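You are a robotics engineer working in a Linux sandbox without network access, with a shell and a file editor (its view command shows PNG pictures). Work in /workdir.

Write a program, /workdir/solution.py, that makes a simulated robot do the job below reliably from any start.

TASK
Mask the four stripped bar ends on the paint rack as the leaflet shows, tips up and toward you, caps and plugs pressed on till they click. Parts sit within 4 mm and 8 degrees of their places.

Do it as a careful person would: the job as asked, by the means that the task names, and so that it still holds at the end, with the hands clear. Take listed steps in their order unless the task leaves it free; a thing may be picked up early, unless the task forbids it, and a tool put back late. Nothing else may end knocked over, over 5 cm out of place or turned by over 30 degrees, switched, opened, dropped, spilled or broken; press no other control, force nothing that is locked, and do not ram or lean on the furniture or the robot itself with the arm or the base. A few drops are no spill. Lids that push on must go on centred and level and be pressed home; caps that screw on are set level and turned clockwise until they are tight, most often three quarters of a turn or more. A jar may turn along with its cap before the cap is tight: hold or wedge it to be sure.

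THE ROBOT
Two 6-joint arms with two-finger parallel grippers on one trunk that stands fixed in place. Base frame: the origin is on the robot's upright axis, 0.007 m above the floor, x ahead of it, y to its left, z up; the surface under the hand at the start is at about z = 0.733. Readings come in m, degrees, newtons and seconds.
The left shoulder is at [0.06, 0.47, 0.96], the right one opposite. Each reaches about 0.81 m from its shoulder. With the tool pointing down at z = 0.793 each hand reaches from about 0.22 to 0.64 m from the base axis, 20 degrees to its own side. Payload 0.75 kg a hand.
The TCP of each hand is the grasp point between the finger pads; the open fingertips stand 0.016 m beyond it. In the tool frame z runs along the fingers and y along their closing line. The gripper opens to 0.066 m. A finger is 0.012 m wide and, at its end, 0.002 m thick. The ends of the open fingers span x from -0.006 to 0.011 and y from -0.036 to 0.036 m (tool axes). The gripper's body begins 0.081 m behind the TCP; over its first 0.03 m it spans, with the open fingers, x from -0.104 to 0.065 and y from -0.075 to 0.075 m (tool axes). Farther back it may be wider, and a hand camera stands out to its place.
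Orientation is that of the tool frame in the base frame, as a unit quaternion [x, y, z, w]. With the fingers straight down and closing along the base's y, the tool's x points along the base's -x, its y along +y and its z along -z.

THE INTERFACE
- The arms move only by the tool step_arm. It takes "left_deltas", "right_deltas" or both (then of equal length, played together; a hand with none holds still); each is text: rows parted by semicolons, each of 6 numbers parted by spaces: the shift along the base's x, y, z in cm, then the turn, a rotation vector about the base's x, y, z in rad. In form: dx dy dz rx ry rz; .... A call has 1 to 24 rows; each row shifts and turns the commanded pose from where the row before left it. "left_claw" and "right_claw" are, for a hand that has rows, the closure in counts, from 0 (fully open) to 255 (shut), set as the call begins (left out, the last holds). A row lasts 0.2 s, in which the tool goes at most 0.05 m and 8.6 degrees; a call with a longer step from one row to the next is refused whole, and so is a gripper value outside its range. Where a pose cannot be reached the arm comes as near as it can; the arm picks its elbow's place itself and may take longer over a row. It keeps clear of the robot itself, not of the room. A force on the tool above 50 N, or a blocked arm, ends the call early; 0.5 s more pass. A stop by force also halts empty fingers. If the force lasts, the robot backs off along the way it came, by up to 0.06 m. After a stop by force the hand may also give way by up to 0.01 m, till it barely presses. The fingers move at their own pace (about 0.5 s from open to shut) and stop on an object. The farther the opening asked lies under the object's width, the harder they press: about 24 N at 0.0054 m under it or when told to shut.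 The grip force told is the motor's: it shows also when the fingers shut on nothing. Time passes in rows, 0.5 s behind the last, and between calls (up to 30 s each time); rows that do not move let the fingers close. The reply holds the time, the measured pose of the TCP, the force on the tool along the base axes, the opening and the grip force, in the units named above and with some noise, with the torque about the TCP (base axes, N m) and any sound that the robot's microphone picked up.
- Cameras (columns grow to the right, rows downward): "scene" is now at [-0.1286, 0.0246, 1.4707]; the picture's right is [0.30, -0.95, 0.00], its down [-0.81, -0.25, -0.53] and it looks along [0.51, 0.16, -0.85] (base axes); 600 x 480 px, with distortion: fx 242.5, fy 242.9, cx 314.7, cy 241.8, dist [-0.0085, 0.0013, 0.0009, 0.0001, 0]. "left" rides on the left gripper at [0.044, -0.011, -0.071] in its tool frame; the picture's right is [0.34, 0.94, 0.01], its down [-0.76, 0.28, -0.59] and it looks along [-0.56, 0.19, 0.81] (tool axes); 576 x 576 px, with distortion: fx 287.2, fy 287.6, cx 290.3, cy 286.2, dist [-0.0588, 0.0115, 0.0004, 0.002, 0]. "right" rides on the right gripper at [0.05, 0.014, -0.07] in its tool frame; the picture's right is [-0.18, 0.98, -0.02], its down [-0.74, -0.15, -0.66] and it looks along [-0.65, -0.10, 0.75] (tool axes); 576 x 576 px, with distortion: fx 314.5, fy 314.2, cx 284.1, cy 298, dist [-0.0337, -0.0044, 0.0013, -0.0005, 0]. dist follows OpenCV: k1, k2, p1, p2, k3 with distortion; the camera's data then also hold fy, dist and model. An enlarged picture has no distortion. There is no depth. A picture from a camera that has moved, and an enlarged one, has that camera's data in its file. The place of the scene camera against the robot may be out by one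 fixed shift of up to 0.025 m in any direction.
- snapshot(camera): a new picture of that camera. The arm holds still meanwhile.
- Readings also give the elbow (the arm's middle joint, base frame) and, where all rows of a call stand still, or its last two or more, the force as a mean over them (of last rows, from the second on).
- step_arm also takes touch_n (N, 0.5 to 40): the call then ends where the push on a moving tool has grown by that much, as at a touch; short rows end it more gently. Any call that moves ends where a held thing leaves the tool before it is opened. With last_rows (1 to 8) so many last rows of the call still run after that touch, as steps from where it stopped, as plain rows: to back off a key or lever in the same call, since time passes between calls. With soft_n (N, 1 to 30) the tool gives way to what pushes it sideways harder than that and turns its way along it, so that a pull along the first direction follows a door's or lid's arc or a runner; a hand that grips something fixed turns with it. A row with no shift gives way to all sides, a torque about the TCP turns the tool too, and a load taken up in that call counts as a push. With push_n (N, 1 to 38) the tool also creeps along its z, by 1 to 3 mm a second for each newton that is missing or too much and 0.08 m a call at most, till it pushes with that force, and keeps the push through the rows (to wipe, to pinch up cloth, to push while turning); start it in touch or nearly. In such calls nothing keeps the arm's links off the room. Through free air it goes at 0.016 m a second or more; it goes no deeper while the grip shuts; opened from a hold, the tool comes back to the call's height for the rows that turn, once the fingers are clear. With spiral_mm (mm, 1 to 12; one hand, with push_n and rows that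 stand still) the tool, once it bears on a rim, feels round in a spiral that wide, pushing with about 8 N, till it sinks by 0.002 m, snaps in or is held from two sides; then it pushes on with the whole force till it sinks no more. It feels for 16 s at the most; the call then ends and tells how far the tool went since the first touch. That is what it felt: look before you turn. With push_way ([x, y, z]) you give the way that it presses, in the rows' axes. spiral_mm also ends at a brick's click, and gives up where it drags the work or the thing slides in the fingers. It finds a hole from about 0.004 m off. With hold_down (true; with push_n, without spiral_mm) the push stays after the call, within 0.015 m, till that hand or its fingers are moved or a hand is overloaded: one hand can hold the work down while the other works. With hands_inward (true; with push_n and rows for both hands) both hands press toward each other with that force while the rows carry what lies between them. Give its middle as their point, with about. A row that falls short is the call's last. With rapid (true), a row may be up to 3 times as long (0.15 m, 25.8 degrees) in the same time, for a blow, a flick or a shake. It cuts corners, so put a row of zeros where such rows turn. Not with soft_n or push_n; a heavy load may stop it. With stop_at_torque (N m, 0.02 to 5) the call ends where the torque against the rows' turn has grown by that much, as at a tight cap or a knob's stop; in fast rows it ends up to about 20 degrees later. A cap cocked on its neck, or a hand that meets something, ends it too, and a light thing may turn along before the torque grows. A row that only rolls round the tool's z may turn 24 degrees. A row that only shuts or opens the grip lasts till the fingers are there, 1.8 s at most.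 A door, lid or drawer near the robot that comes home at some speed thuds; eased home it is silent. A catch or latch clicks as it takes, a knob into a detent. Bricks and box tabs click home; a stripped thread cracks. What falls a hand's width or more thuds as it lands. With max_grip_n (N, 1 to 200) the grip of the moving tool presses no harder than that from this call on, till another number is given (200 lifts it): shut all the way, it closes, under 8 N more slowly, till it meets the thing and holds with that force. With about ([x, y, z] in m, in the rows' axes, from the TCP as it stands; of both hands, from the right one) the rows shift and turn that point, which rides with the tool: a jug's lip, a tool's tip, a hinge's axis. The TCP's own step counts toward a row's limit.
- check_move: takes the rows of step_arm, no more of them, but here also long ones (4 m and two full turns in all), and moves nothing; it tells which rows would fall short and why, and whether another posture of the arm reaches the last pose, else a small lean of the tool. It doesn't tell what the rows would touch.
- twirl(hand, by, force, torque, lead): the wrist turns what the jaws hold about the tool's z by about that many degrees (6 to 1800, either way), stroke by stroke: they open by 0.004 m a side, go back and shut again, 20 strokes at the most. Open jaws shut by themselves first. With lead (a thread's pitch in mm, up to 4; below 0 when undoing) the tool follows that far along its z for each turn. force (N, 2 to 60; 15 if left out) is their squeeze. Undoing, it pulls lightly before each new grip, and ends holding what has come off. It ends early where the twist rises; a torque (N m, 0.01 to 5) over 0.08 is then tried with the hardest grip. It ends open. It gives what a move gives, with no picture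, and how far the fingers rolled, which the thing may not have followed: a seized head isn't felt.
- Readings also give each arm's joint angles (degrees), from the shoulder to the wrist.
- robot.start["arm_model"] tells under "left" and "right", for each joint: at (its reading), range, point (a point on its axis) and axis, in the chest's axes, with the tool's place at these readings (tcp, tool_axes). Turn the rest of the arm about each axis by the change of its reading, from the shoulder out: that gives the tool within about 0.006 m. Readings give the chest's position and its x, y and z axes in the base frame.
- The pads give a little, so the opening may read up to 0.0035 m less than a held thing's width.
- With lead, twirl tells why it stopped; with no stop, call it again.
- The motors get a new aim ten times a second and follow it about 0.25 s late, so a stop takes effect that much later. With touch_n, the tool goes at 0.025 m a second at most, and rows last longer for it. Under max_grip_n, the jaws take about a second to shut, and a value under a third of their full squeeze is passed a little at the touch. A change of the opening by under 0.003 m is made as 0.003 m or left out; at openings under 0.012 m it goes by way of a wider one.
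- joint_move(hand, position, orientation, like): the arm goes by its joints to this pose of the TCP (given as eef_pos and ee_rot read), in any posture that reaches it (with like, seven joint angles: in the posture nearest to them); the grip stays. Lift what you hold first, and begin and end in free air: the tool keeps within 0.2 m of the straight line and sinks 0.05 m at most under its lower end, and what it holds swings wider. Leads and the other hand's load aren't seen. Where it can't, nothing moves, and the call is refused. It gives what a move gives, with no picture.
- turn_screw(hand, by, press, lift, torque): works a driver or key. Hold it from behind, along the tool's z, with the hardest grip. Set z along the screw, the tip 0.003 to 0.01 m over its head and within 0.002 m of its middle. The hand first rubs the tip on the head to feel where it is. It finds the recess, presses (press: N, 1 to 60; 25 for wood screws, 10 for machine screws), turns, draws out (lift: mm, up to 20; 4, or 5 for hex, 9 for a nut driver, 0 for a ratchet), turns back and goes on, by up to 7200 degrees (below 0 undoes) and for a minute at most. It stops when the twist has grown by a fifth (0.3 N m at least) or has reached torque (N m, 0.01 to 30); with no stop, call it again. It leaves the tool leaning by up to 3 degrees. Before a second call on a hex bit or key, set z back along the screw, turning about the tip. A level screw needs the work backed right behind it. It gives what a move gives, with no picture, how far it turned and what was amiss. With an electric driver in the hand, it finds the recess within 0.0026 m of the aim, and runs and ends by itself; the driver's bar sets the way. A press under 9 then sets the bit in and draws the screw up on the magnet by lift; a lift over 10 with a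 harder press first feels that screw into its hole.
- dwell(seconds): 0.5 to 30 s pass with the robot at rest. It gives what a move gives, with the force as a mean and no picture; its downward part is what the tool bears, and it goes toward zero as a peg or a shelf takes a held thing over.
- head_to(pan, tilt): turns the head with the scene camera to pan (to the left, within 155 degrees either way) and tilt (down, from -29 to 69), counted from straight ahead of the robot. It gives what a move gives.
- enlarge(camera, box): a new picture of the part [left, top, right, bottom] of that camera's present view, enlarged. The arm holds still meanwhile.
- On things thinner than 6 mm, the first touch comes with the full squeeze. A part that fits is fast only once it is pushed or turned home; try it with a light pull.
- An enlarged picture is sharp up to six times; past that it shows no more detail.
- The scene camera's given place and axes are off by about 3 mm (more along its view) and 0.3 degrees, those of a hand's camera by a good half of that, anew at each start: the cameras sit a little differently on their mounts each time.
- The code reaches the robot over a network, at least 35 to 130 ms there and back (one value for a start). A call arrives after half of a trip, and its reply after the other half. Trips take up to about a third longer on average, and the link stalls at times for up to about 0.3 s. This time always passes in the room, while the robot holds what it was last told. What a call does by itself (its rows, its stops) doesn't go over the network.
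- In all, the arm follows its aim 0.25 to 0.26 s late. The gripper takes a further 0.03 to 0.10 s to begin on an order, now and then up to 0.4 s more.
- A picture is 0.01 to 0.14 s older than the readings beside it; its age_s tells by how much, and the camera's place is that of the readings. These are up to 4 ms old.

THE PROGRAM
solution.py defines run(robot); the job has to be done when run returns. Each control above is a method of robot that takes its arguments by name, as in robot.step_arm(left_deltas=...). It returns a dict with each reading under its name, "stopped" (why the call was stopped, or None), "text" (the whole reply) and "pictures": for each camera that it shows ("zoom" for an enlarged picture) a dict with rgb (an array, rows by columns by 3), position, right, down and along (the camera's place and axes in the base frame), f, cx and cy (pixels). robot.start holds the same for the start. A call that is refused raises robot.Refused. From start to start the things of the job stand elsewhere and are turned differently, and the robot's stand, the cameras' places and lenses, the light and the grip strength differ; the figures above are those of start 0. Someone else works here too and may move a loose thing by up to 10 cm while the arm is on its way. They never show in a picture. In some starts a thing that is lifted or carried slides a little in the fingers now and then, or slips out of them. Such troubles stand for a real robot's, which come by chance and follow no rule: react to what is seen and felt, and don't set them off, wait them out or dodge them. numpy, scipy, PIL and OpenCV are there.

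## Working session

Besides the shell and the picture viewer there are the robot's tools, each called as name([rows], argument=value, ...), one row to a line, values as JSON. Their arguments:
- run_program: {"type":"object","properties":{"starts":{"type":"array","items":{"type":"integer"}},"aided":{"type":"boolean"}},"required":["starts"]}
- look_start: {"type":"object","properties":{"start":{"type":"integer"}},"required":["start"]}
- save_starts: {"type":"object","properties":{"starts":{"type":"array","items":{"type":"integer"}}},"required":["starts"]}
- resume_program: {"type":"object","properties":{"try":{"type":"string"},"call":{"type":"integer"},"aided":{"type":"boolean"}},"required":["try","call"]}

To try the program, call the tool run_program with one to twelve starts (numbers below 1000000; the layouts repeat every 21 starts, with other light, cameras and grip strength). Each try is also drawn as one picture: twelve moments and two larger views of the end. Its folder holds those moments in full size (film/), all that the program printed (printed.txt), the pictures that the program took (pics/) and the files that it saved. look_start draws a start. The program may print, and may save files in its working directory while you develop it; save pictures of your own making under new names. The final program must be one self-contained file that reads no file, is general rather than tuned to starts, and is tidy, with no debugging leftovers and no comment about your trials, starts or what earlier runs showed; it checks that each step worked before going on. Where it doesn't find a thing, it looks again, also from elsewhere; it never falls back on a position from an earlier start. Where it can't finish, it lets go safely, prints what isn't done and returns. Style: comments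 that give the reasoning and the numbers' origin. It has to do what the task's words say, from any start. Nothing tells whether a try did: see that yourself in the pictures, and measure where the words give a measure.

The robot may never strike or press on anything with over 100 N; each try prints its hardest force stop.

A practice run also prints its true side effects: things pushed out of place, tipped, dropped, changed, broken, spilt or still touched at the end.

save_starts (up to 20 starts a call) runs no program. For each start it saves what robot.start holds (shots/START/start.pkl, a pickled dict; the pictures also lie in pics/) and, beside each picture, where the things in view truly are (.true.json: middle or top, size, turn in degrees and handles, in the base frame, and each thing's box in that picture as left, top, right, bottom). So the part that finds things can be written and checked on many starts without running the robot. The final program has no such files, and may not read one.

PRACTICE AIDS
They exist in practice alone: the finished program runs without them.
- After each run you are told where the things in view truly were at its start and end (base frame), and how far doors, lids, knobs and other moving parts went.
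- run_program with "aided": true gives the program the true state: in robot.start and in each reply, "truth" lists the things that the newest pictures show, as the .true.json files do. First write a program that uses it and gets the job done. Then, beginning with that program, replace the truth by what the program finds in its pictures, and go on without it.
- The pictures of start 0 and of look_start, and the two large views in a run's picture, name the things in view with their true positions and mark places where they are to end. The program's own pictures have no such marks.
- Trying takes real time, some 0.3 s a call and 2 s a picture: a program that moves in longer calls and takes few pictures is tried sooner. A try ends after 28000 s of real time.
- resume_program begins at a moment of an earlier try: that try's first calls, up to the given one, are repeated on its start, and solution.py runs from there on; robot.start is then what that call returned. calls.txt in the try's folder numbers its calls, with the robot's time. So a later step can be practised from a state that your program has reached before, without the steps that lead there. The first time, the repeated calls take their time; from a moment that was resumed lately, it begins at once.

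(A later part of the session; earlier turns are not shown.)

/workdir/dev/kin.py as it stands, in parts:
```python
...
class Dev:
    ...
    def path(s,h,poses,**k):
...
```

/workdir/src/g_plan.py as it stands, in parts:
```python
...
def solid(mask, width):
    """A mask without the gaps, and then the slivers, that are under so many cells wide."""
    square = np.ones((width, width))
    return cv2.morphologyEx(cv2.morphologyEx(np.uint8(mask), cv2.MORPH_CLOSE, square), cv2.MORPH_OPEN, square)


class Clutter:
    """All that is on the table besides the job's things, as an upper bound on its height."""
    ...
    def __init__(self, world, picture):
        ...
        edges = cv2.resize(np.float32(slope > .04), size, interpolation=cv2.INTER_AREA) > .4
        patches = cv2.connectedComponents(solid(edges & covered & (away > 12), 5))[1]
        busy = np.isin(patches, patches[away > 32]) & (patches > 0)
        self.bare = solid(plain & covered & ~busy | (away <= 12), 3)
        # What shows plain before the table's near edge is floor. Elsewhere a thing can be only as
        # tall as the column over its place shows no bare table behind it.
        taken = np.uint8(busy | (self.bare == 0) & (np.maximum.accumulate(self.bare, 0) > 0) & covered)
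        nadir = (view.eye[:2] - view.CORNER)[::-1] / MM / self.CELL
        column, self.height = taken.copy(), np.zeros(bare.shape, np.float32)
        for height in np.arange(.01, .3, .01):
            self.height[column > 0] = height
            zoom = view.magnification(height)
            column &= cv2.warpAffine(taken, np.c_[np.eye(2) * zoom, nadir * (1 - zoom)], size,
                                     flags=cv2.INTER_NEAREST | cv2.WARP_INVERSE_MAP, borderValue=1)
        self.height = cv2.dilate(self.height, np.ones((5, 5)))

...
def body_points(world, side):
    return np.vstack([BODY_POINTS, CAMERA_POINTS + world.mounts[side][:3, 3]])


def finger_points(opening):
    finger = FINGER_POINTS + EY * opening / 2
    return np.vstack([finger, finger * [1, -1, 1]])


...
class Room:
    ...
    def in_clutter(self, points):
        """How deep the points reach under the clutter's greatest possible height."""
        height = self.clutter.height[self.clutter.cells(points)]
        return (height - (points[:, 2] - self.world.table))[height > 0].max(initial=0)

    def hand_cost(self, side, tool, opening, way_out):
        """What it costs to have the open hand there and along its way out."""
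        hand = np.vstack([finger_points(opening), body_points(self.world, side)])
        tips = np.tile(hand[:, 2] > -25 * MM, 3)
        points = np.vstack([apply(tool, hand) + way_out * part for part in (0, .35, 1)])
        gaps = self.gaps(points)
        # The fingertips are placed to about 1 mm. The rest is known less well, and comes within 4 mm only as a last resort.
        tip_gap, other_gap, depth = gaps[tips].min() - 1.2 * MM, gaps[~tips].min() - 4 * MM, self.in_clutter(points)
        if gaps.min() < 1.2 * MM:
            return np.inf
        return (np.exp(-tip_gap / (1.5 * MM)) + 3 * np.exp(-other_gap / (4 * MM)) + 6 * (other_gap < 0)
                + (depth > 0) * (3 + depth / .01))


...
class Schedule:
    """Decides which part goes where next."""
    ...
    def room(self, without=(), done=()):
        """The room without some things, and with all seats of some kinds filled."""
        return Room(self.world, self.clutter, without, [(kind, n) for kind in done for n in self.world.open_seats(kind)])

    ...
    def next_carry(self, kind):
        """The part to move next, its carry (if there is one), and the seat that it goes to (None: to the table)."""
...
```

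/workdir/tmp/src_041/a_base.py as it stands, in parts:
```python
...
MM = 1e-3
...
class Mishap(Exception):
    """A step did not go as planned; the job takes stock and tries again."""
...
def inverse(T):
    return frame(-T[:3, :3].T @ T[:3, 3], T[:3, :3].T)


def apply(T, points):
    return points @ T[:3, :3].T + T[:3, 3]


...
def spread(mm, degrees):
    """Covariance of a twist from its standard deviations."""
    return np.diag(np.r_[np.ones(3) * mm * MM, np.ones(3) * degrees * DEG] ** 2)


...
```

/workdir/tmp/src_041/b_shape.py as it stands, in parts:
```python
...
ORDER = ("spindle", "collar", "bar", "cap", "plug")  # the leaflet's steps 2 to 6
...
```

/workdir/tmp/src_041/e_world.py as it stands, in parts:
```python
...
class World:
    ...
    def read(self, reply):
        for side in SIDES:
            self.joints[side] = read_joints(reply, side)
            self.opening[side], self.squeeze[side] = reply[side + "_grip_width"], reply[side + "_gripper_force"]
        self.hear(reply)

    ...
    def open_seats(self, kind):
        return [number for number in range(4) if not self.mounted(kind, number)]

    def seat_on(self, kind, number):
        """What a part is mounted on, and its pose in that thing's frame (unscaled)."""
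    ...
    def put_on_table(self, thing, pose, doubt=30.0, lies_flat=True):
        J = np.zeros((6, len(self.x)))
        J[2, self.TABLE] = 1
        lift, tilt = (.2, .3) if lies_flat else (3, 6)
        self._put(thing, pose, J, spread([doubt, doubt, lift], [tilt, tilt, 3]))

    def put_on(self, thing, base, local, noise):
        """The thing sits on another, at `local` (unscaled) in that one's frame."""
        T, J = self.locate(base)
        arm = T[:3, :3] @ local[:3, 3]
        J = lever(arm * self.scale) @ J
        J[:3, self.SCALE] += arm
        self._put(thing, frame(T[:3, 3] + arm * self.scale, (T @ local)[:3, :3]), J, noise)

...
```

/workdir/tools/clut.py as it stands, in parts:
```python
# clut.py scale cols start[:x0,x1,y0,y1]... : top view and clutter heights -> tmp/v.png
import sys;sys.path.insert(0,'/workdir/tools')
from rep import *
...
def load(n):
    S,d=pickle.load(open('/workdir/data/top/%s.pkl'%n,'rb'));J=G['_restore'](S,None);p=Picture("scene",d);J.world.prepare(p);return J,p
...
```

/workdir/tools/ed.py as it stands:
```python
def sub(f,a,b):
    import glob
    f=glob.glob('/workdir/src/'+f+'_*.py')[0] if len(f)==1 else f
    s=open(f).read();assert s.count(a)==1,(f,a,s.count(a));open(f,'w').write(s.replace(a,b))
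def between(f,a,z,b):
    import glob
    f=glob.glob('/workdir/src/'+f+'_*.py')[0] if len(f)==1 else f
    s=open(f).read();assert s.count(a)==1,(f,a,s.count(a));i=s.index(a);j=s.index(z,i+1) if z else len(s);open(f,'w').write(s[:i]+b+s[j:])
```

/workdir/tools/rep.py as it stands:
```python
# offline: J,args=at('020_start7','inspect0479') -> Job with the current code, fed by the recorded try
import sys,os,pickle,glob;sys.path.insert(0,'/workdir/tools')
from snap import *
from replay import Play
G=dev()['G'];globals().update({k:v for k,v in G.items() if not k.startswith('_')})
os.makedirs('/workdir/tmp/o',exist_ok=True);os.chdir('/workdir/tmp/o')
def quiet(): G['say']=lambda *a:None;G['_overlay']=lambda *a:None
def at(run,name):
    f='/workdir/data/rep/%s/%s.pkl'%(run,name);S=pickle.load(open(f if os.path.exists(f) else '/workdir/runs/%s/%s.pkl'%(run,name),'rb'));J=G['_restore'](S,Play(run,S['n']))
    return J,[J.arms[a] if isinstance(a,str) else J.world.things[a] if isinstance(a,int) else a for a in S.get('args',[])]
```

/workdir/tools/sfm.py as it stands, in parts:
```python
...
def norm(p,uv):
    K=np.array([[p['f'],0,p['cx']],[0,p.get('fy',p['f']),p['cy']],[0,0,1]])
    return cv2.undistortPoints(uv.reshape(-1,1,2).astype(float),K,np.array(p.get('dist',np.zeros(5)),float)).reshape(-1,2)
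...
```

View /workdir/tmp/v.png

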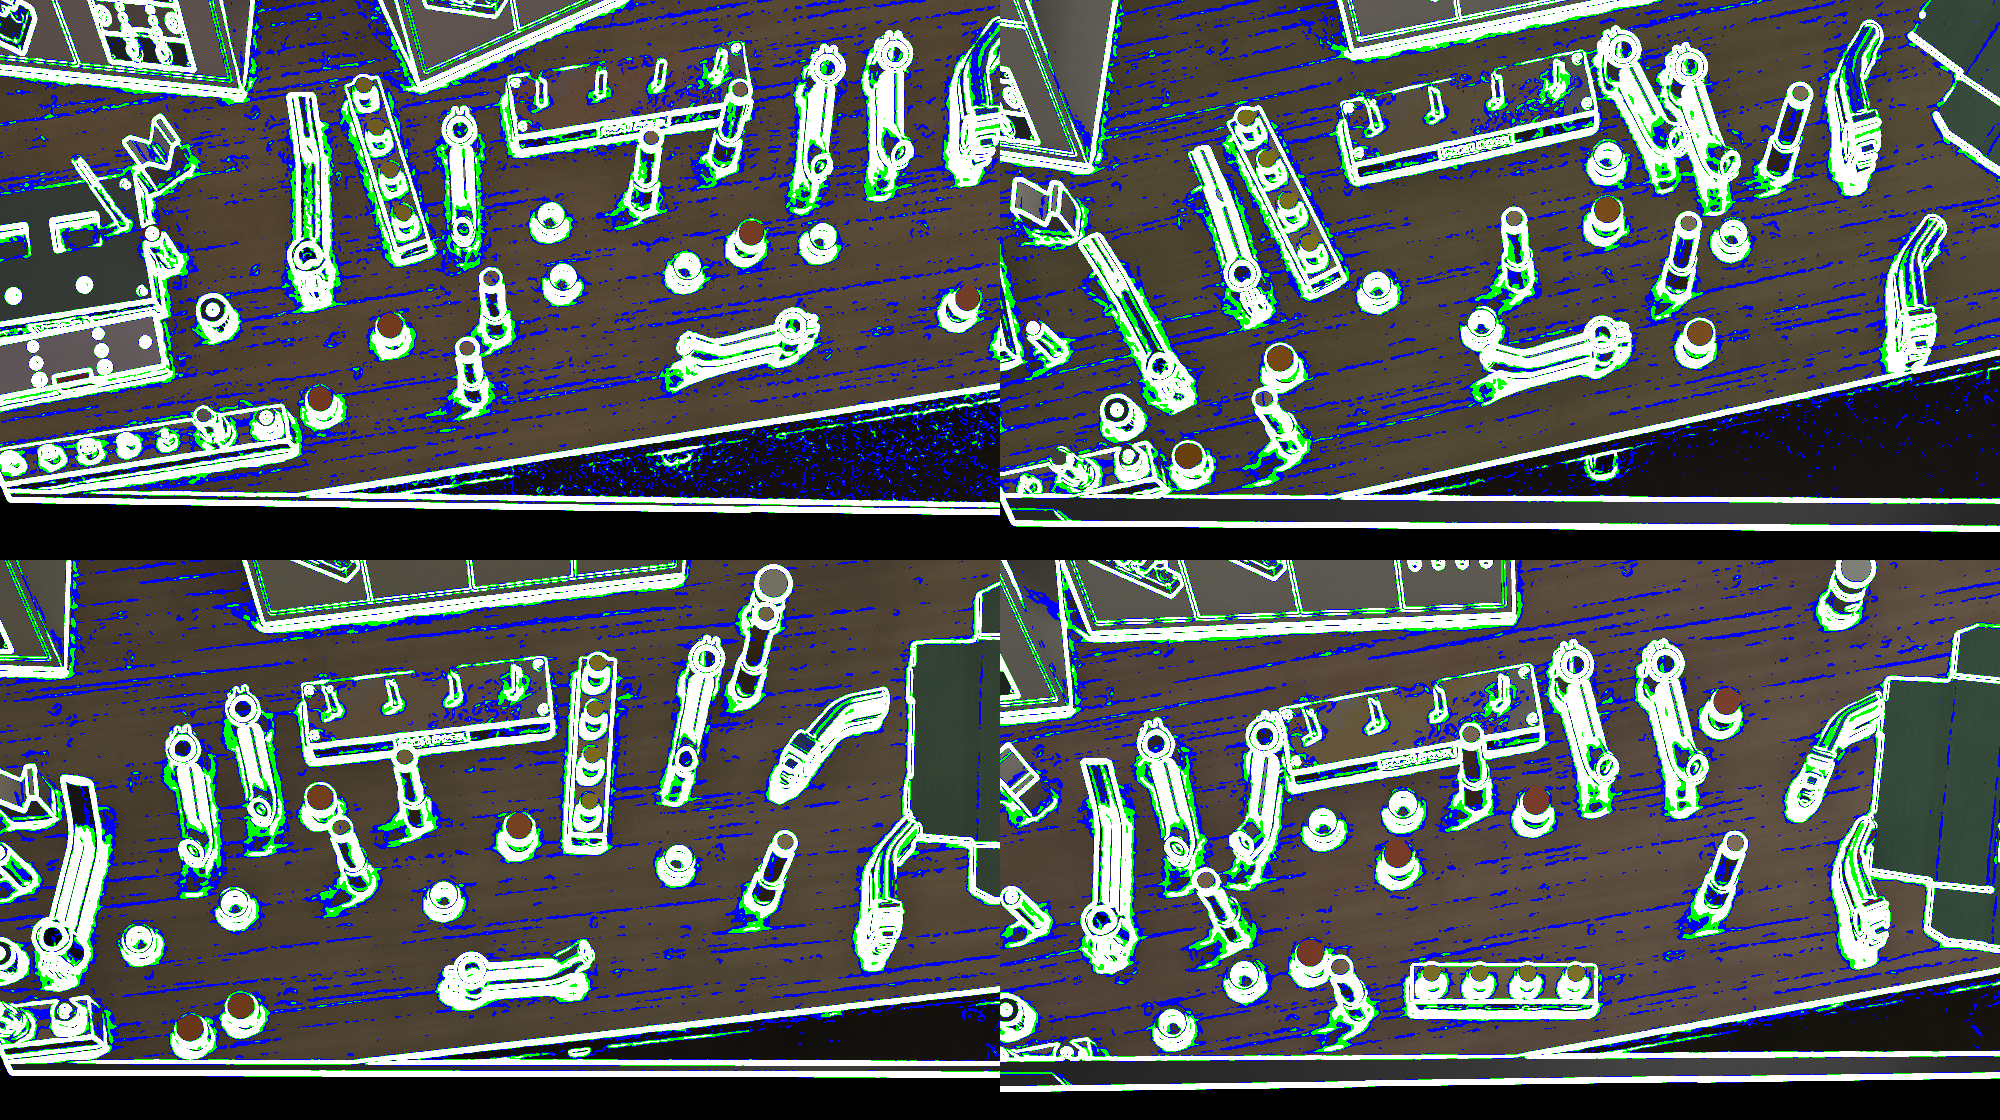

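```bash
cd /workdir && export OMP_NUM_THREADS=1 && sed -i 's/np.zeros(bare.shape, np.float32)/np.zeros(taken.shape, np.float32)/' src/g_plan.py && rm tmp/v.png && timeout 200 python -u tools/clut.py 0.8 2 431 437 436 439
```

```text
(no output)
```

View /workdir/tmp/v.png

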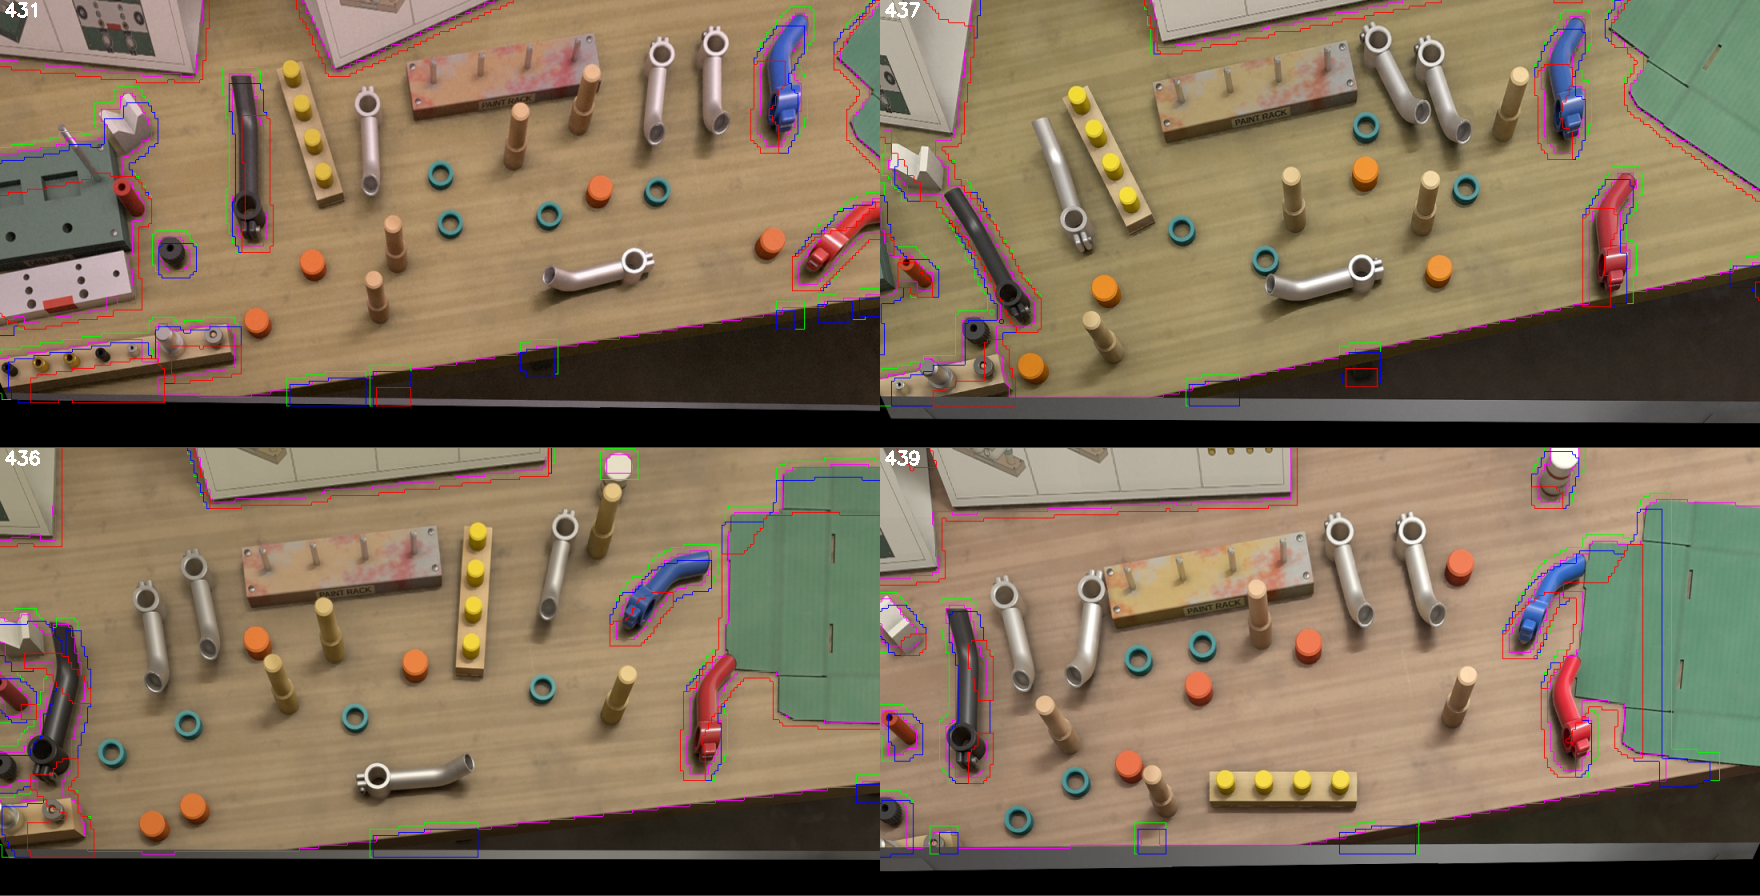

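```bash
cd /workdir && export OMP_NUM_THREADS=1 && cat > tmp/e1.py <<'EOF'
exec(open('tools/ed.py').read())
between('g','        plain = (np.linalg','        nadir = ','''        plain = (np.linalg.norm(light - brightness[..., None], axis=2) < .1) & (brightness > -.8) & (brightness < .5)
        plain = solid(plain & covered | (away <= 12), 3)
        past_edge = np.maximum.accumulate(plain, 0)  # what shows before the table's near edge is floor
        # A wooden thing shows only by its edges. The table's grain changes the brightness by under
        # 3 % a mm, and the shadows of the job's things end within 3 cm of them.
        slope = np.hypot(*np.gradient(cv2.GaussianBlur(np.log(view.rgb.mean(2) + 20), (0, 0), 1.2)))
        edges = cv2.resize(np.float32(slope > .04), size, interpolation=cv2.INTER_AREA) > .4
        patches = cv2.connectedComponents(solid(edges & covered & (away > 12), 5))[1]
        busy = np.isin(patches, patches[(away > 32) & (past_edge.cumsum(0) > 2)]) & (patches > 0)
        self.bare = plain * ~busy
        # A thing can be only as tall as the column over its place shows no bare table behind it.
        taken = busy | (1 - plain) & past_edge & covered
''')
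EOF
python tmp/e1.py; rm tmp/v.png;  timeout 300 python -u tools/clut.py 0.45 4 231 232 233 234 235 236 237 238 239 429 430 431 432 433 434 435 436 437 438 439 440 300 304 309
```

```text
(no output)
```

View /workdir/tmp/v.png

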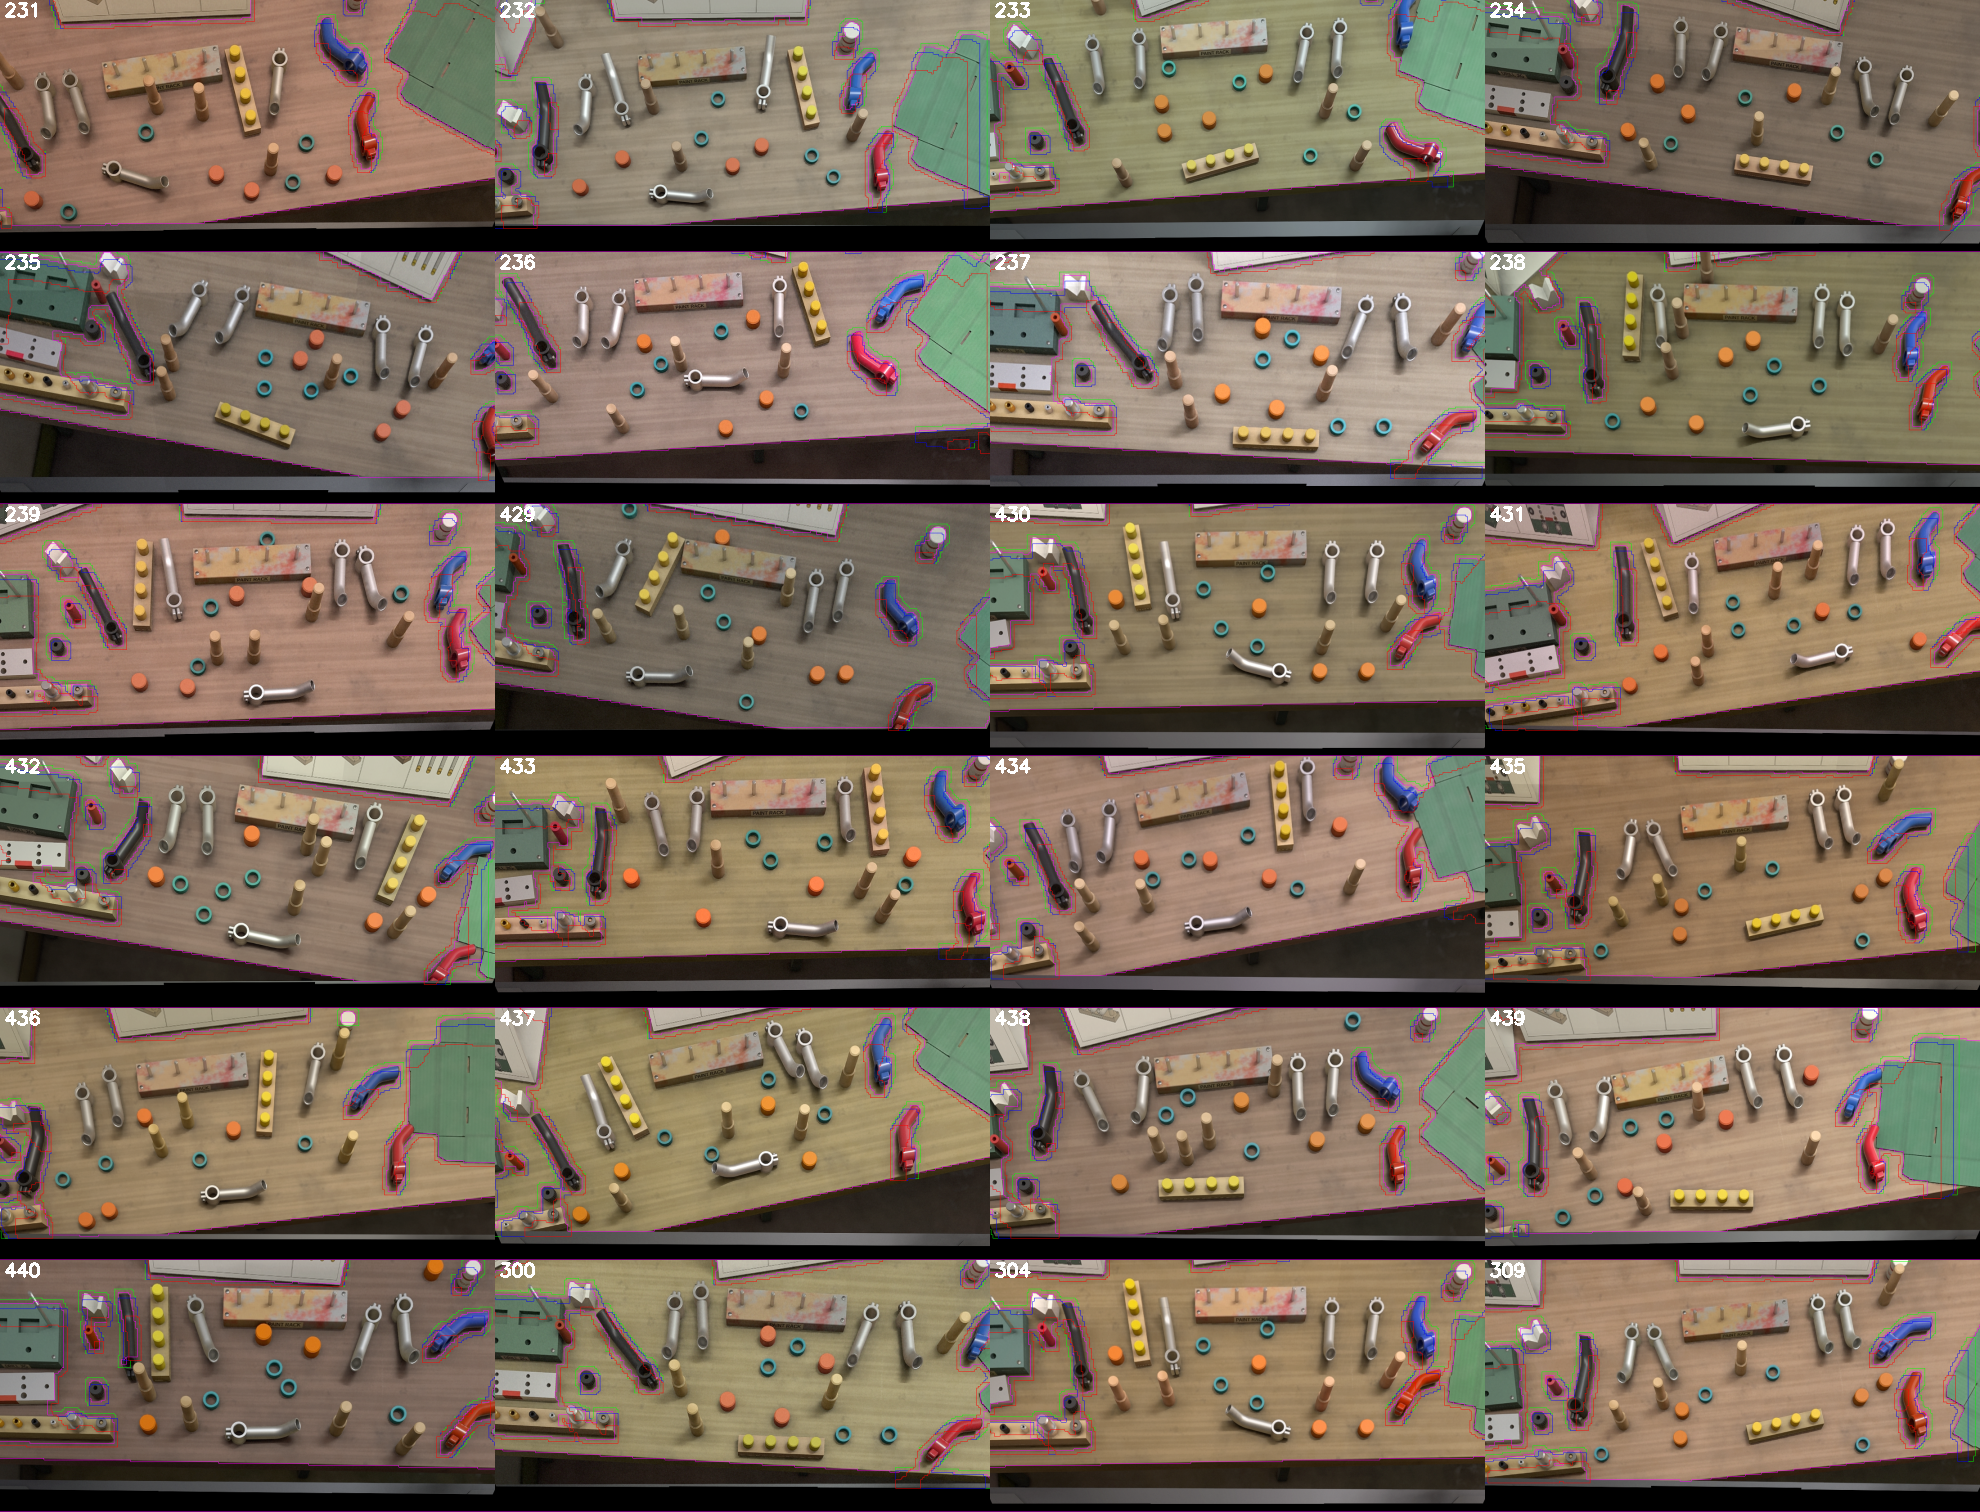

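```bash
cd /workdir && export OMP_NUM_THREADS=1 && cat tools/plantest.py; sed -n 80,140p dev/trace.py; sed -n '/^class Station/,/^# One carry/p' src/g_plan.py
```

```text
import sys,time;sys.path.insert(0,'tools')
from snap import *;globals().update(dev())
def test(s):
    J=snap('../data/w%d.pkl'%s);W=J.world;t0=time.time();S=Schedule(W,J.clutter);out=[];n=0
    try:
        for kind in ORDER:
            while W.open_seats(kind) and n<50:
                t,c,num=S.next_carry(kind);n+=1
                if not c.side: raise Mishap('no carry for '+t.kind)
                out.append('%s%s%s%s'%(t.kind[:2],c.side[0].upper(),'T' if num is None else num,':%.0f'%c.cost if c.cost>(9 if num is None else 5) else ''))
                if num is None: W.put_on_table(t,c.end,1)
                else: W.put_on(t,*W.seat_on(kind,num),spread(.3,.3));t.seat=num
    except Mishap as e: out.append('FAIL '+str(e));G['F']=(J,S)
    print(s,n,'%.0fs'%(time.time()-t0),' '.join(o for o in out if len(sys.argv)<4 or 'T' in o or ':' in o or 'FAIL' in o),flush=True);return J,S
if __name__=='__main__':
    for s in map(int,sys.argv[1:]): test(s)
_wrap(Job,'get_to_know',lambda s,r,a,k,n,t:say('known',len(s.world.known()),'off',(s.world.x[:12]/DEG).round(2),'sd',(np.sqrt(np.diag(s.world.P))[:12]/DEG).round(2),'z %.4f k %.4f'%(s.world.table,s.world.scale)) or cv2.imwrite('clutter.png',np.vstack([s.clutter.bare[::-1,::-1]*255,np.uint8(np.sqrt(s.clutter.height[::-1,::-1]/.3)*255)])),True)
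_init=Job.__init__
def _ji(s,r): _D.job=s;_init(s,r)
Job.__init__=_ji
def _snap(J):
    W=J.world;return dict(n=_D.n,x=W.x.copy(),P=W.P.copy(),mounts=W.mounts,joints=dict(W.joints),opening=dict(W.opening),last=dict(W.last_look),snd=(W.at_pin,W.snaps,W.pops),things=[{k:v for k,v in t.__dict__.items() if k!='shape'} for t in W.things],clutter=J.clutter.__dict__,wide={k:v for k,v in J.wide.__dict__.items() if k not in('rgb','smooth','covers')},arms={h:dict({k:v for k,v in a.__dict__.items() if k not in('robot','world','reply','lens','send')},lens={k:(np.zeros((576,576,0)) if k=='rgb' else v) for k,v in a.lens.items()}) for h,a in J.arms.items()},clock=_D.clock)
class _Lazy:
    def __init__(s,J): s.J=J
    def __getattr__(s,n): s.J.schedule=Schedule(s.J.world,s.J.clutter);return getattr(s.J.schedule,n)
def _restore(S,robot):
    J=Job.__new__(Job);W=World.__new__(World);_D.job=J;J.robot=robot;J.world=W;W.x,W.P,W.mounts,W.joints,W.opening,W.last_look=[S[k] for k in('x','P','mounts','joints','opening','last')];W.things=[];W.at_pin,W.snaps,W.pops=S.get('snd',(None,Counter(),Counter()))
    for d in S['things']: t=Thing(d['kind'],d['slot']);t.__dict__.update(d);W.things.append(t)
    W.rack,W.holder=W.things[:2];J.clutter=Clutter.__new__(Clutter);J.clutter.__dict__.update(S['clutter']);J.wide=Picture.__new__(Picture);J.wide.__dict__.update(S['wide']);J.arms={}
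    for h in SIDES:
        class R: start=dict(robot.start if robot else {},pictures={h:S['arms'][h]['lens']})
        a=J.arms[h]=Arm(R,W,h);a.robot=robot;a.__dict__.update(S['arms'][h])
    J.tries=Counter();J.snap_force={};W.squeeze={};J.setbacks=0;J.schedule=_Lazy(J)
    _D.n=S['n'];return J
_nc=Schedule.next_carry
def _next(S,*a,**k):
    if _D.job.robot: _pk.dump(_snap(_D.job),open('s%04d.pkl'%_D.n,'wb'))
    return _nc(S,*a,**k)
Schedule.next_carry=_next
_route=route
def route(room,side,start,goal,hand):
    rows=_route(room,side,start,goal,hand);R=np.array([start]+rows);P=np.vstack([apply(arm_pose(side,q)[0],hand) for q in np.vstack(np.linspace(R[:-1],R[1:],4)[1:])]);g=room.gaps(P).min();c=room.in_clutter(P)
    if g<.006 or c>0: say('!! TIGHT %.1f clutter %.0f'%(g/MM,c/MM))
    return rows
_run=run
def run(robot):
    _pk.dump(dict(robot.start),open('start.pkl','wb'));robot=_Robot(robot);t0=_tm.time()
    try:
        if RESUME:
            cv2.setNumThreads(1);J=_restore(_pk.load(open(RESUME,'rb')),robot);J.world.read(robot.start);experiment(J) if 'experiment' in globals() else (J.work(),J.finish())
        else: _run(robot)
    except Exception: say(_tb.format_exc());print(_tb.format_exc()[-300:])
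    finally:
        if _D.job and _D.job.clutter: _pk.dump(_snap(_D.job),open('s%04d.pkl'%_D.n,'wb'))
        _pk.dump(_D.log,open('log.pkl','wb'));say('END cpu %.0f real %.0f'%(_tm.process_time(),_tm.time()-t0))
class Station:
    """All the ways in which one arm could be at a part in one pose: costs per way and spin.

    The clearance of a way is worked out only when it looks the best one.
    """
    GUESS = .5  # what the clearance costs where there is fair room

    def __init__(self, room, side, planner, pose, way_out):
        self.room, self.side, self.openings = room, side, planner.ways.openings
        self.poses = pose @ planner.spins
        self.tools = self.poses @ np.linalg.inv(planner.ways.held)[:, None]
        self.ways_out = way_out(self.tools) if callable(way_out) else way_out + np.zeros(self.tools.shape[:2] + (3,))
        back = self.tools.copy()
        back[..., :3, 3] += self.ways_out
        q = arm_joints(side, self.tools)
        q_back = arm_joints(side, back, q[..., 3])
        self.cost = (posture_cost(q) + posture_cost(q_back)) / 2 + self.GUESS
        # The wrist must not swing through its straight position on the way, nor the tool point upward.
        self.cost[(abs(q - q_back).max(-1) > 50 * DEG) | (q[..., 4] * q_back[..., 4] < 0) | (back[..., 2, 2] > 0)] = np.inf
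        # A finger that has to leave past the part's far side would take it along.
        self.cost[abs(np.sum(self.tools[..., :3, 1] * unit(self.ways_out), -1)) > .6] = np.inf
        if planner.kind == "plug" and not callable(way_out):
            # Only with level fingers does the camera see a tube's mouth past the neighbouring tubes.
            self.cost += (self.tools[..., 2, 1] / .2) ** 4
        self.checked = ~np.isfinite(self.cost)

    def check(self, way):
        """Work out the clearance of this way's best spin; False if that was done before."""
        entry = way, self.cost[way].argmin()
        if self.checked[entry]:
            return False
        cost = self.room.hand_cost(self.side, self.tools[entry], self.openings[way], self.ways_out[entry])
        self.cost[entry] += max(cost - self.GUESS, 0)
        self.checked[entry] = True
        return True

    def favour(self, middle, uphill):
        """Make the ways cheaper the higher they have a fingertip on a sloping top: by 3 for each mm."""
        along = (self.tools[..., :3, :3] @ TIP_CORNERS[1] + self.tools[..., :3, 3] - middle) @ uphill
        self.cost -= (along + abs(self.tools[..., :3, 1] @ uphill) * self.openings[:, None] / 2) * 3 / MM

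    def pose(self, way):
        return self.poses[self.cost[way].argmin()]


# One carry: the part's pose in the tool, and its poses (with the spin that suits the arm) at both ends.
```

```bash
cd /workdir && export OMP_NUM_THREADS=1 && cat > tools/plantest.py <<'EOF'
# plantest.py starts... (data/top): whole schedule with fresh clutter; prints dear carries, relays and clutter depths
import sys,time;sys.path.insert(0,'/workdir/tools')
from clut import *
def test(s):
    J,p=load(s);W=J.world;J.clutter=Clutter(W,p);t0=time.time();S=Schedule(W,J.clutter);out=[];n=0
    try:
        for kind in ORDER:
            while W.open_seats(kind) and n<50:
                t,c,num=S.next_carry(kind);n+=1
                if not c.side: raise Mishap('no carry for '+t.kind)
                R=S.room([t]);d=[R.in_clutter(apply(e@inverse(c.held),P))/MM for e in(c.start,c.end) for P in(finger_points(c.opening),body_points(W,c.side))]
                out.append('%s%s%s%s%s'%(t.kind[:2],c.side[0].upper(),'T' if num is None else num,':%.0f'%c.cost if c.cost>(9 if num is None else 5) else '',':CL%s@%s'%(np.round(d).astype(int),c.start[:2,3].round(2)) if max(d)>0 else ''))
                if num is None: W.put_on_table(t,c.end,1)
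                else: W.put_on(t,*W.seat_on(kind,num),spread(.3,.3));t.seat=num
    except Mishap as e: out.append('FAIL '+str(e));G['F']=(J,S)
    print(s,s%21,n,'%.0fs'%(time.time()-t0),' '.join(o for o in out if len(sys.argv)<4 or 'T' in o or ':' in o or 'FAIL' in o),flush=True);return J,S
if __name__=='__main__':
    for s in map(int,sys.argv[1:]): test(s)
EOF
timeout 570 python -u tools/plantest.py 231 232 233 234 235 236 237 238 239 429 430 431 432 433 434 435 436 437 438 439 440
```

```text
231 0 21 47s plRT
232 1 22 8s baRT plRT
233 2 21 13s caRT baL3:5
234 3 23 24s caRT baLT caLT
235 4 23 32s caRT caRT baL3:6 baLT
236 5 23 12s caLT caR0:6 plRT plRT
237 6 23 21s caRT caRT baLT
238 7 23 22s caRT caRT plLT
239 8 24 42s coRT caRT caLT baL3:6 plLT
429 9 21 11s caLT:17
430 10 23 21s caRT baLT plLT
431 11 22 43s plLT plLT
432 12 22 28s caRT baLT
433 13 20 13s 
434 14 23 14s caLT baLT plRT
435 15 20 12s 
436 16 23 31s caLT caLT plRT
437 17 22 17s caRT baRT
438 18 21 31s caRT
439 19 23 15s caLT caLT baRT baL1:5
440 20 24 56s caRT caRT plLT plLT
```

```bash
cd /workdir && export OMP_NUM_THREADS=1 && sed -i 's/(depth > 0) \* (3 + depth \/ .01))/(depth > 0) * (5 + depth \/ .01))/' src/g_plan.py && cat tools/log.sh && sh tools/log.sh 041_start433 445 480 230
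```

```text
#!/bin/bash
# log.sh run [from] [to] [width]
grep -v '^  File\|^    [a-zA-Z~^]\|^   *[~^]' /workdir/runs/$1/say.txt | awk -v a=${2:-0} -v b=${3:-99999} '($1+0>=a && $1+0<=b) || $1!~/^[0-9]/' | sed 's/  */ /g;s/\[ /[/g;s/ \]/]/g' | cut -c1-${4:-170}
 445 709.9 see left spindle3:76/1 spindle0:81/0 spindle2:84/0 bar1:69/1 bar2:71/5 bar3:88/6 rack2:88/2 collar2:87/2 collar0:85/3 collar1:65/5 wob [0.1 0.4 -0.] [-0.1 0.1 -0.1]
 445 709.9 sight bar0 q 0.62 #20/95 [-0.1 -0. 1.2] [-0.3 0.7 -0.9]
 445 709.9 inspect bar0 proud 1.6 home True owed 0 skew [-2.0]
 445 709.9 take_stock
 445 709.9 overview
 447 720.1 travel left [0.3 0.45 1.051] [1.8 1.4 3.2] [0.2 0.4 -0.5] q [-5. -22. 113. 0. 89. -4.] cpu 0.0
 453 720.1 sight bar2 q 0.79 #13/26 [0.5 -0. 0.1] [0.3 -1.1 0.1]
 453 720.1 sight bar3 q 0.68 #13/26 [0.1 -0.1 0.1] [-0.1 -0. 0.1]
 453 720.1 sight bar0 q 0.81 #13/26 [0.6 -0.2 0.4] [-0.1 0.8 0.3]
 453 720.1 sight bar1 q 0.81 #12/26 [-0.1 0.4 -0.9] [-0.5 -1.3 -0.4]
 453 720.1 see scene holder3:99/0 cap1:85/1 cap0:85/1 cap3:88/1 cap2:84/0 plug3:73/0 plug2:76/0 plug1:80/0 plug0:79/0 bar2:79/0 bar0:81/0 rack2:90/1 bar1:80/0 spindle2:84/1 spindle1:79/0 spindle3:75/0 spindle0:73/0 bar3:68/0 colla
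 453 720.1 search_by_hand ..
 453 720.1 PLAN (cap0,carry(right 1.4 pitch 24 from [0.424 -0.161 0.741] to [0.618 -0.15 0.823]),0) cpu 0.6
 453 720.1 pick right cap0 carry(right 1.4 pitch 24 from [0.424 -0.161 0.741] to [0.618 -0.15 0.823])
 454 726.0 travel right [0.423 -0.161 0.808] [-0.2 0.8 -1.7] [-0.1 0.4 -0.3] q [47. 29. 103. -30. 35. 71.] cpu 0.0
 455 726.0 see right MISS cap0 wob [-0. -0. 0.] [0. -0. -0.]
 455 726.0 MISHAP the cap isn't where it was
 455 726.0 free_hands
 455 726.0 take_stock
 455 726.0 overview
 456 730.3 travel right [0.3 -0.45 1.051] [1.2 -1. 2.] [0.1 -0.4 0.2] q [4. -22. 114. 0. 88. 4.] cpu 0.0
 462 730.3 sight bar2 q 0.79 #12/26 [0.4 -0. 0.2] [0.1 -0.2 0.]
 462 730.3 sight bar3 q 0.68 #13/26 [-0.1 -0. -0.1] [0. 0. 0.]
 462 730.3 sight bar0 q 0.81 #13/26 [0.3 -0.1 0.5] [0.1 0.1 0.1]
 462 730.3 sight bar1 q 0.80 #12/26 [-0.7 0.2 -1.1] [-0.2 -0.2 -0.1]
 462 730.3 see scene cap2:85/0 holder3:99/0 cap1:84/1 cap3:88/1 plug3:73/1 plug2:76/0 plug1:79/0 plug0:80/0 bar2:79/0 bar0:81/0 bar1:80/0 rack2:90/1 spindle2:84/0 spindle0:73/0 spindle3:77/0 spindle1:79/0 bar3:67/0 collar2:83/1 co
 462 730.3 sight cap0 None None
 462 730.3 sight cap0 None None
 462 730.3 sight cap0 q 0.46 #11/72 [189.4 136.2 84.7] [11.7 -9.7 -176.1]
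 462 730.3 search_by_hand ..
 462 730.3 press cap0
 463 737.1 travel right [0.608 -0.027 0.889] [-1. -0.8 -3.9] [-0.5 0.5 0.2] q [36. 51. 55. 23. 29. -32.] cpu 0.0
 464 737.1 see right bar0:78/2 spindle3:86/0 bar2:84/0 collar3:83/6 collar0:74/3 wob [-0.3 0.2 -0.4] [-0. 0.1 -0.]
 464 737.1 sight cap0 None None
 464 737.1 sight cap0 None None
 464 737.1 MISHAP the cap doesn't show on its seat
 464 737.1 free_hands
 464 737.1 take_stock
 464 737.1 overview
 465 743.0 travel right [0.3 -0.45 1.051] [0.2 0.5 3.9] [-0.2 -0.6 0.] q [5. -23. 114. -0. 88. 5.] cpu 0.0
 471 743.0 sight bar2 q 0.80 #13/26 [0.6 -0.1 0.1] [-0. -0.9 0.2]
 471 743.0 sight bar3 q 0.67 #13/26 [0.1 0. 0.] [-0.1 -0. -0.1]
 471 743.0 sight bar0 q 0.81 #13/26 [0.5 0.1 0.1] [0.1 -0.3 -0.]
 471 743.0 sight bar1 q 0.79 #12/26 [-0.6 0.2 -0.9] [0. -0.2 -0.]
 471 743.0 see scene holder3:99/0 cap1:86/0 cap3:88/1 cap2:84/0 plug1:79/0 plug2:76/0 plug3:73/0 plug0:80/0 bar2:80/0 bar0:81/0 bar1:79/0 rack2:89/1 spindle2:84/0 spindle3:78/0 spindle1:79/0 bar3:67/0 spindle0:73/0 collar2:82/1 co
 471 743.0 sight cap0 None None
 471 743.0 sight cap0 None None
 471 743.0 sight cap0 q 0.53 #19/72 [2.6 0.2 2.5] [-2.9 -0.9 0.1]
 471 743.0 search_by_hand ..
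 471 743.0 press cap0
 473 750.7 travel right [0.607 -0.026 0.888] [-0.5 0.4 -5.] [-0.3 0.5 0.] q [39. 55. 45. -1. 40. -0.] cpu 0.0
 474 750.7 see right spindle3:80/0 bar2:88/0 collar3:85/4 bar0:76/9 collar0:94/1 wob [0.1 0.1 -0.4] [0. 0. -0.]
 474 750.7 sight cap0 None None
 474 750.7 sight cap0 None None
 474 750.7 MISHAP the cap doesn't show on its seat
 474 750.7 free_hands
 474 750.7 take_stock
 474 750.7 overview
 476 757.3 travel right [0.3 -0.45 1.051] [1.1 -0.9 5.] [0. -0.4 0.1] q [5. -22. 113. -0. 89. 4.] cpu 0.0
```

```bash
cd /workdir && sh tools/log.sh 041_start429 392 445 200
```

```text
 396 634.0 settle 8 [-0.5 -1. 1.4] [-0.1 0.5 0.1] q [-39. 57. 38. 6. 79. -30.]
 399 637.6 slide 29.2/0.8 25.7/1.0 22.6/0.5
 400 637.6 see left plug2:89/1 plug1:87/1 plug3:88/0 holder3:98/5 wob [0. -0.4 0.3] [0. 0. 0.]
 400 637.6 sight bar1 q 0.67 #32/69 [-1.4 0.6 6.6] [3.8 7.7 -0.2]
 400 637.6 held bar1 [-45.7 -1. 21.8] [0. -0. 0.] w 20.5
 408 650.9 slide 25.6/1.3 24.0/4.0 16.1/2.6* 16.6/1.7* 15.0/2.9* 8.2/4.5* 6.9/4.0* -6.1/7.7*
 410 654.0 grip 31.7 F [14.7 -11.2 0.3] w 31.8/0.1
 410 654.0 MISHAP a pose is out of the left arm's reach
 410 654.0 free_hands
 410 654.0 take_stock
 410 654.0 overview
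 410 654.0 !! TIGHT 1.5 clutter 0
 412 662.3 travel left [0.3 0.45 1.05] [2.9 1. 7.] [-0.1 -0.9 0.1] q [-4. -22. 113. -0. 88. -5.] cpu 0.1
 418 662.3 sight bar2 q 0.77 #13/26 [0.3 -0.2 0.5] [-0.4 -1.2 0.2]
 418 662.3 sight bar1 q 0.58 #12/26 [-2. -6.9 2.8] [-3.2 0.3 -0.5]
 418 662.3 see scene cap0:79/0 cap2:80/0 cap1:82/0 cap3:83/0 plug1:69/1 plug3:73/1 plug0:74/1 plug2:71/1 holder3:97/0 collar1:85/1 collar0:83/0 rack2:94/0 spindle0:76/0 spindle3:75/0 bar3:78/0 bar2:77
 418 662.3 search_by_hand ..
 418 662.3 reseat bar1
 420 672.5 travel left [0.537 0.112 0.864] [-1.8 0.3 -3.9] [-0.2 0. 0.4] q [-40. 46. 59. 11. 62. 149.] cpu 0.1
 421 672.5 see left plug0:74/0 plug1:70/3 collar1:75/3 spindle0:76/2 holder3:97/0 rack2:88/1 collar3:94/3 bar0:65/2 bar2:86/2 plug3:83/1 spindle1:37/1 spindle2:89/0 wob [0.1 -0. -0.] [-0. 0.1 -0.1]
 421 672.5 sight bar1 q 0.32 #0/18 [-3.1 2.3 -1.3] [2.8 3.7 -20.6]
 421 672.5 MISHAP a pose is out of the left arm's reach
 421 672.5 free_hands
 421 672.5 take_stock
 421 672.5 overview
 423 681.6 travel left [0.3 0.45 1.05] [1. 0.5 3.9] [-0.1 -0.1 -0.2] q [-5. -22. 113. 0. 89. -5.] cpu 0.0
 429 681.6 sight bar2 q 0.77 #13/26 [0.8 0. 0.8] [0. -0.1 0.1]
 429 681.6 sight bar1 q 0.59 #22/26 [0.4 -3.4 5.] [-0.5 0.8 22.1]
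 429 681.6 see scene cap0:80/0 cap1:82/0 cap3:85/0 cap2:79/0 plug1:71/1 plug3:71/1 plug0:73/1 plug2:71/1 holder3:97/0 collar1:85/0 collar0:83/0 rack2:95/0 spindle3:77/0 bar3:79/0 spindle0:76/0 bar2:77
 429 681.6 search_by_hand ..
 429 681.6 reseat bar1
 430 688.1 travel left [0.549 0.119 0.867] [0.1 -0.4 -4.6] [0.3 0.2 -0.4] q [-34. 50. 49. -4. 70. -20.] cpu 0.0
 431 688.1 see left plug3:78/0 plug1:76/1 holder3:97/0 collar1:85/1 plug2:93/1 rack2:90/1 spindle0:80/3 spindle2:87/0 collar2:49/11 spindle1:34/2 wob [-0.1 -0.1 0.3] [-0. 0. -0.]
 431 688.1 sight bar1 q 0.35 #9/18 [-5.4 1.8 3.5] [-1.2 1.7 1.1]
 431 688.1 MISHAP a mounted bar doesn't show where it was
 431 688.1 free_hands
 431 688.1 take_stock
 431 688.1 overview
 432 693.6 travel left [0.3 0.45 1.05] [0.4 -0.2 3.9] [-0.4 -0.3 -0.1] q [-5. -22. 114. -0. 89. -4.] cpu 0.0
 438 693.6 sight bar2 q 0.77 #12/26 [0.5 0.1 0.5] [-0. -0. -0.]
 438 693.6 sight bar1 None None
 438 693.6 sight bar1 None None
 438 693.6 see scene cap0:79/0 cap1:83/0 cap2:81/0 cap3:84/0 plug1:70/1 plug3:72/0 plug0:74/1 plug2:72/1 collar1:85/0 holder3:94/0 collar0:84/0 bar3:77/0 spindle3:77/0 rack2:95/0 spindle0:76/0 bar2:77
 438 693.6 sight bar1 None None
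 438 693.6 sight bar1 None None
 438 693.6 sight bar1 q 0.53 #186/418 [4.6 4.2 20.4] [1.1 15.9 -2.7]
 438 693.6 search_by_hand ..
 438 693.6 reseat bar1
 439 703.2 travel left [0.545 0.118 0.881] [-0.1 0.3 -4.3] [0.7 0.8 -0.1] q [-35. 41. 64. -2. 55. -21.] cpu 0.0
 440 703.2 see left plug1:83/0 plug0:86/1 collar1:82/1 holder3:98/0 plug3:76/0 rack2:92/1 spindle0:71/2 collar3:95/0 spindle2:88/0 collar2:70/4 wob [-0.1 0.1 0.3] [0. 0. 0.]
 440 703.2 sight bar1 q 0.60 #9/18 [4.4 -1.2 -3.7] [-1.2 -3.2 0.4]
 441 706.1 line [0.5405 0.1118 0.8353] [-0.4 -1.4 1.3] [-0.4 -0.5 0.1] F [5.5 -2.8 4.7] w 31.8/0.1
 443 708.5 settle 2 [0.5 0.4 0.8] [0.5 -0.3 -0.1] q [-36. 45. 66. -1. 50. -23.]
 444 709.8 grip 18.7 F [-5.7 5. 2.2] w 21.0/7.8
 445 711.8 line [0.5482 0.1115 0.8449] [-0.5 -0.5 -1.2] [0. 0.1 0.2] F [-27.4 17.4 -0.9] w 21.0/7.9
```

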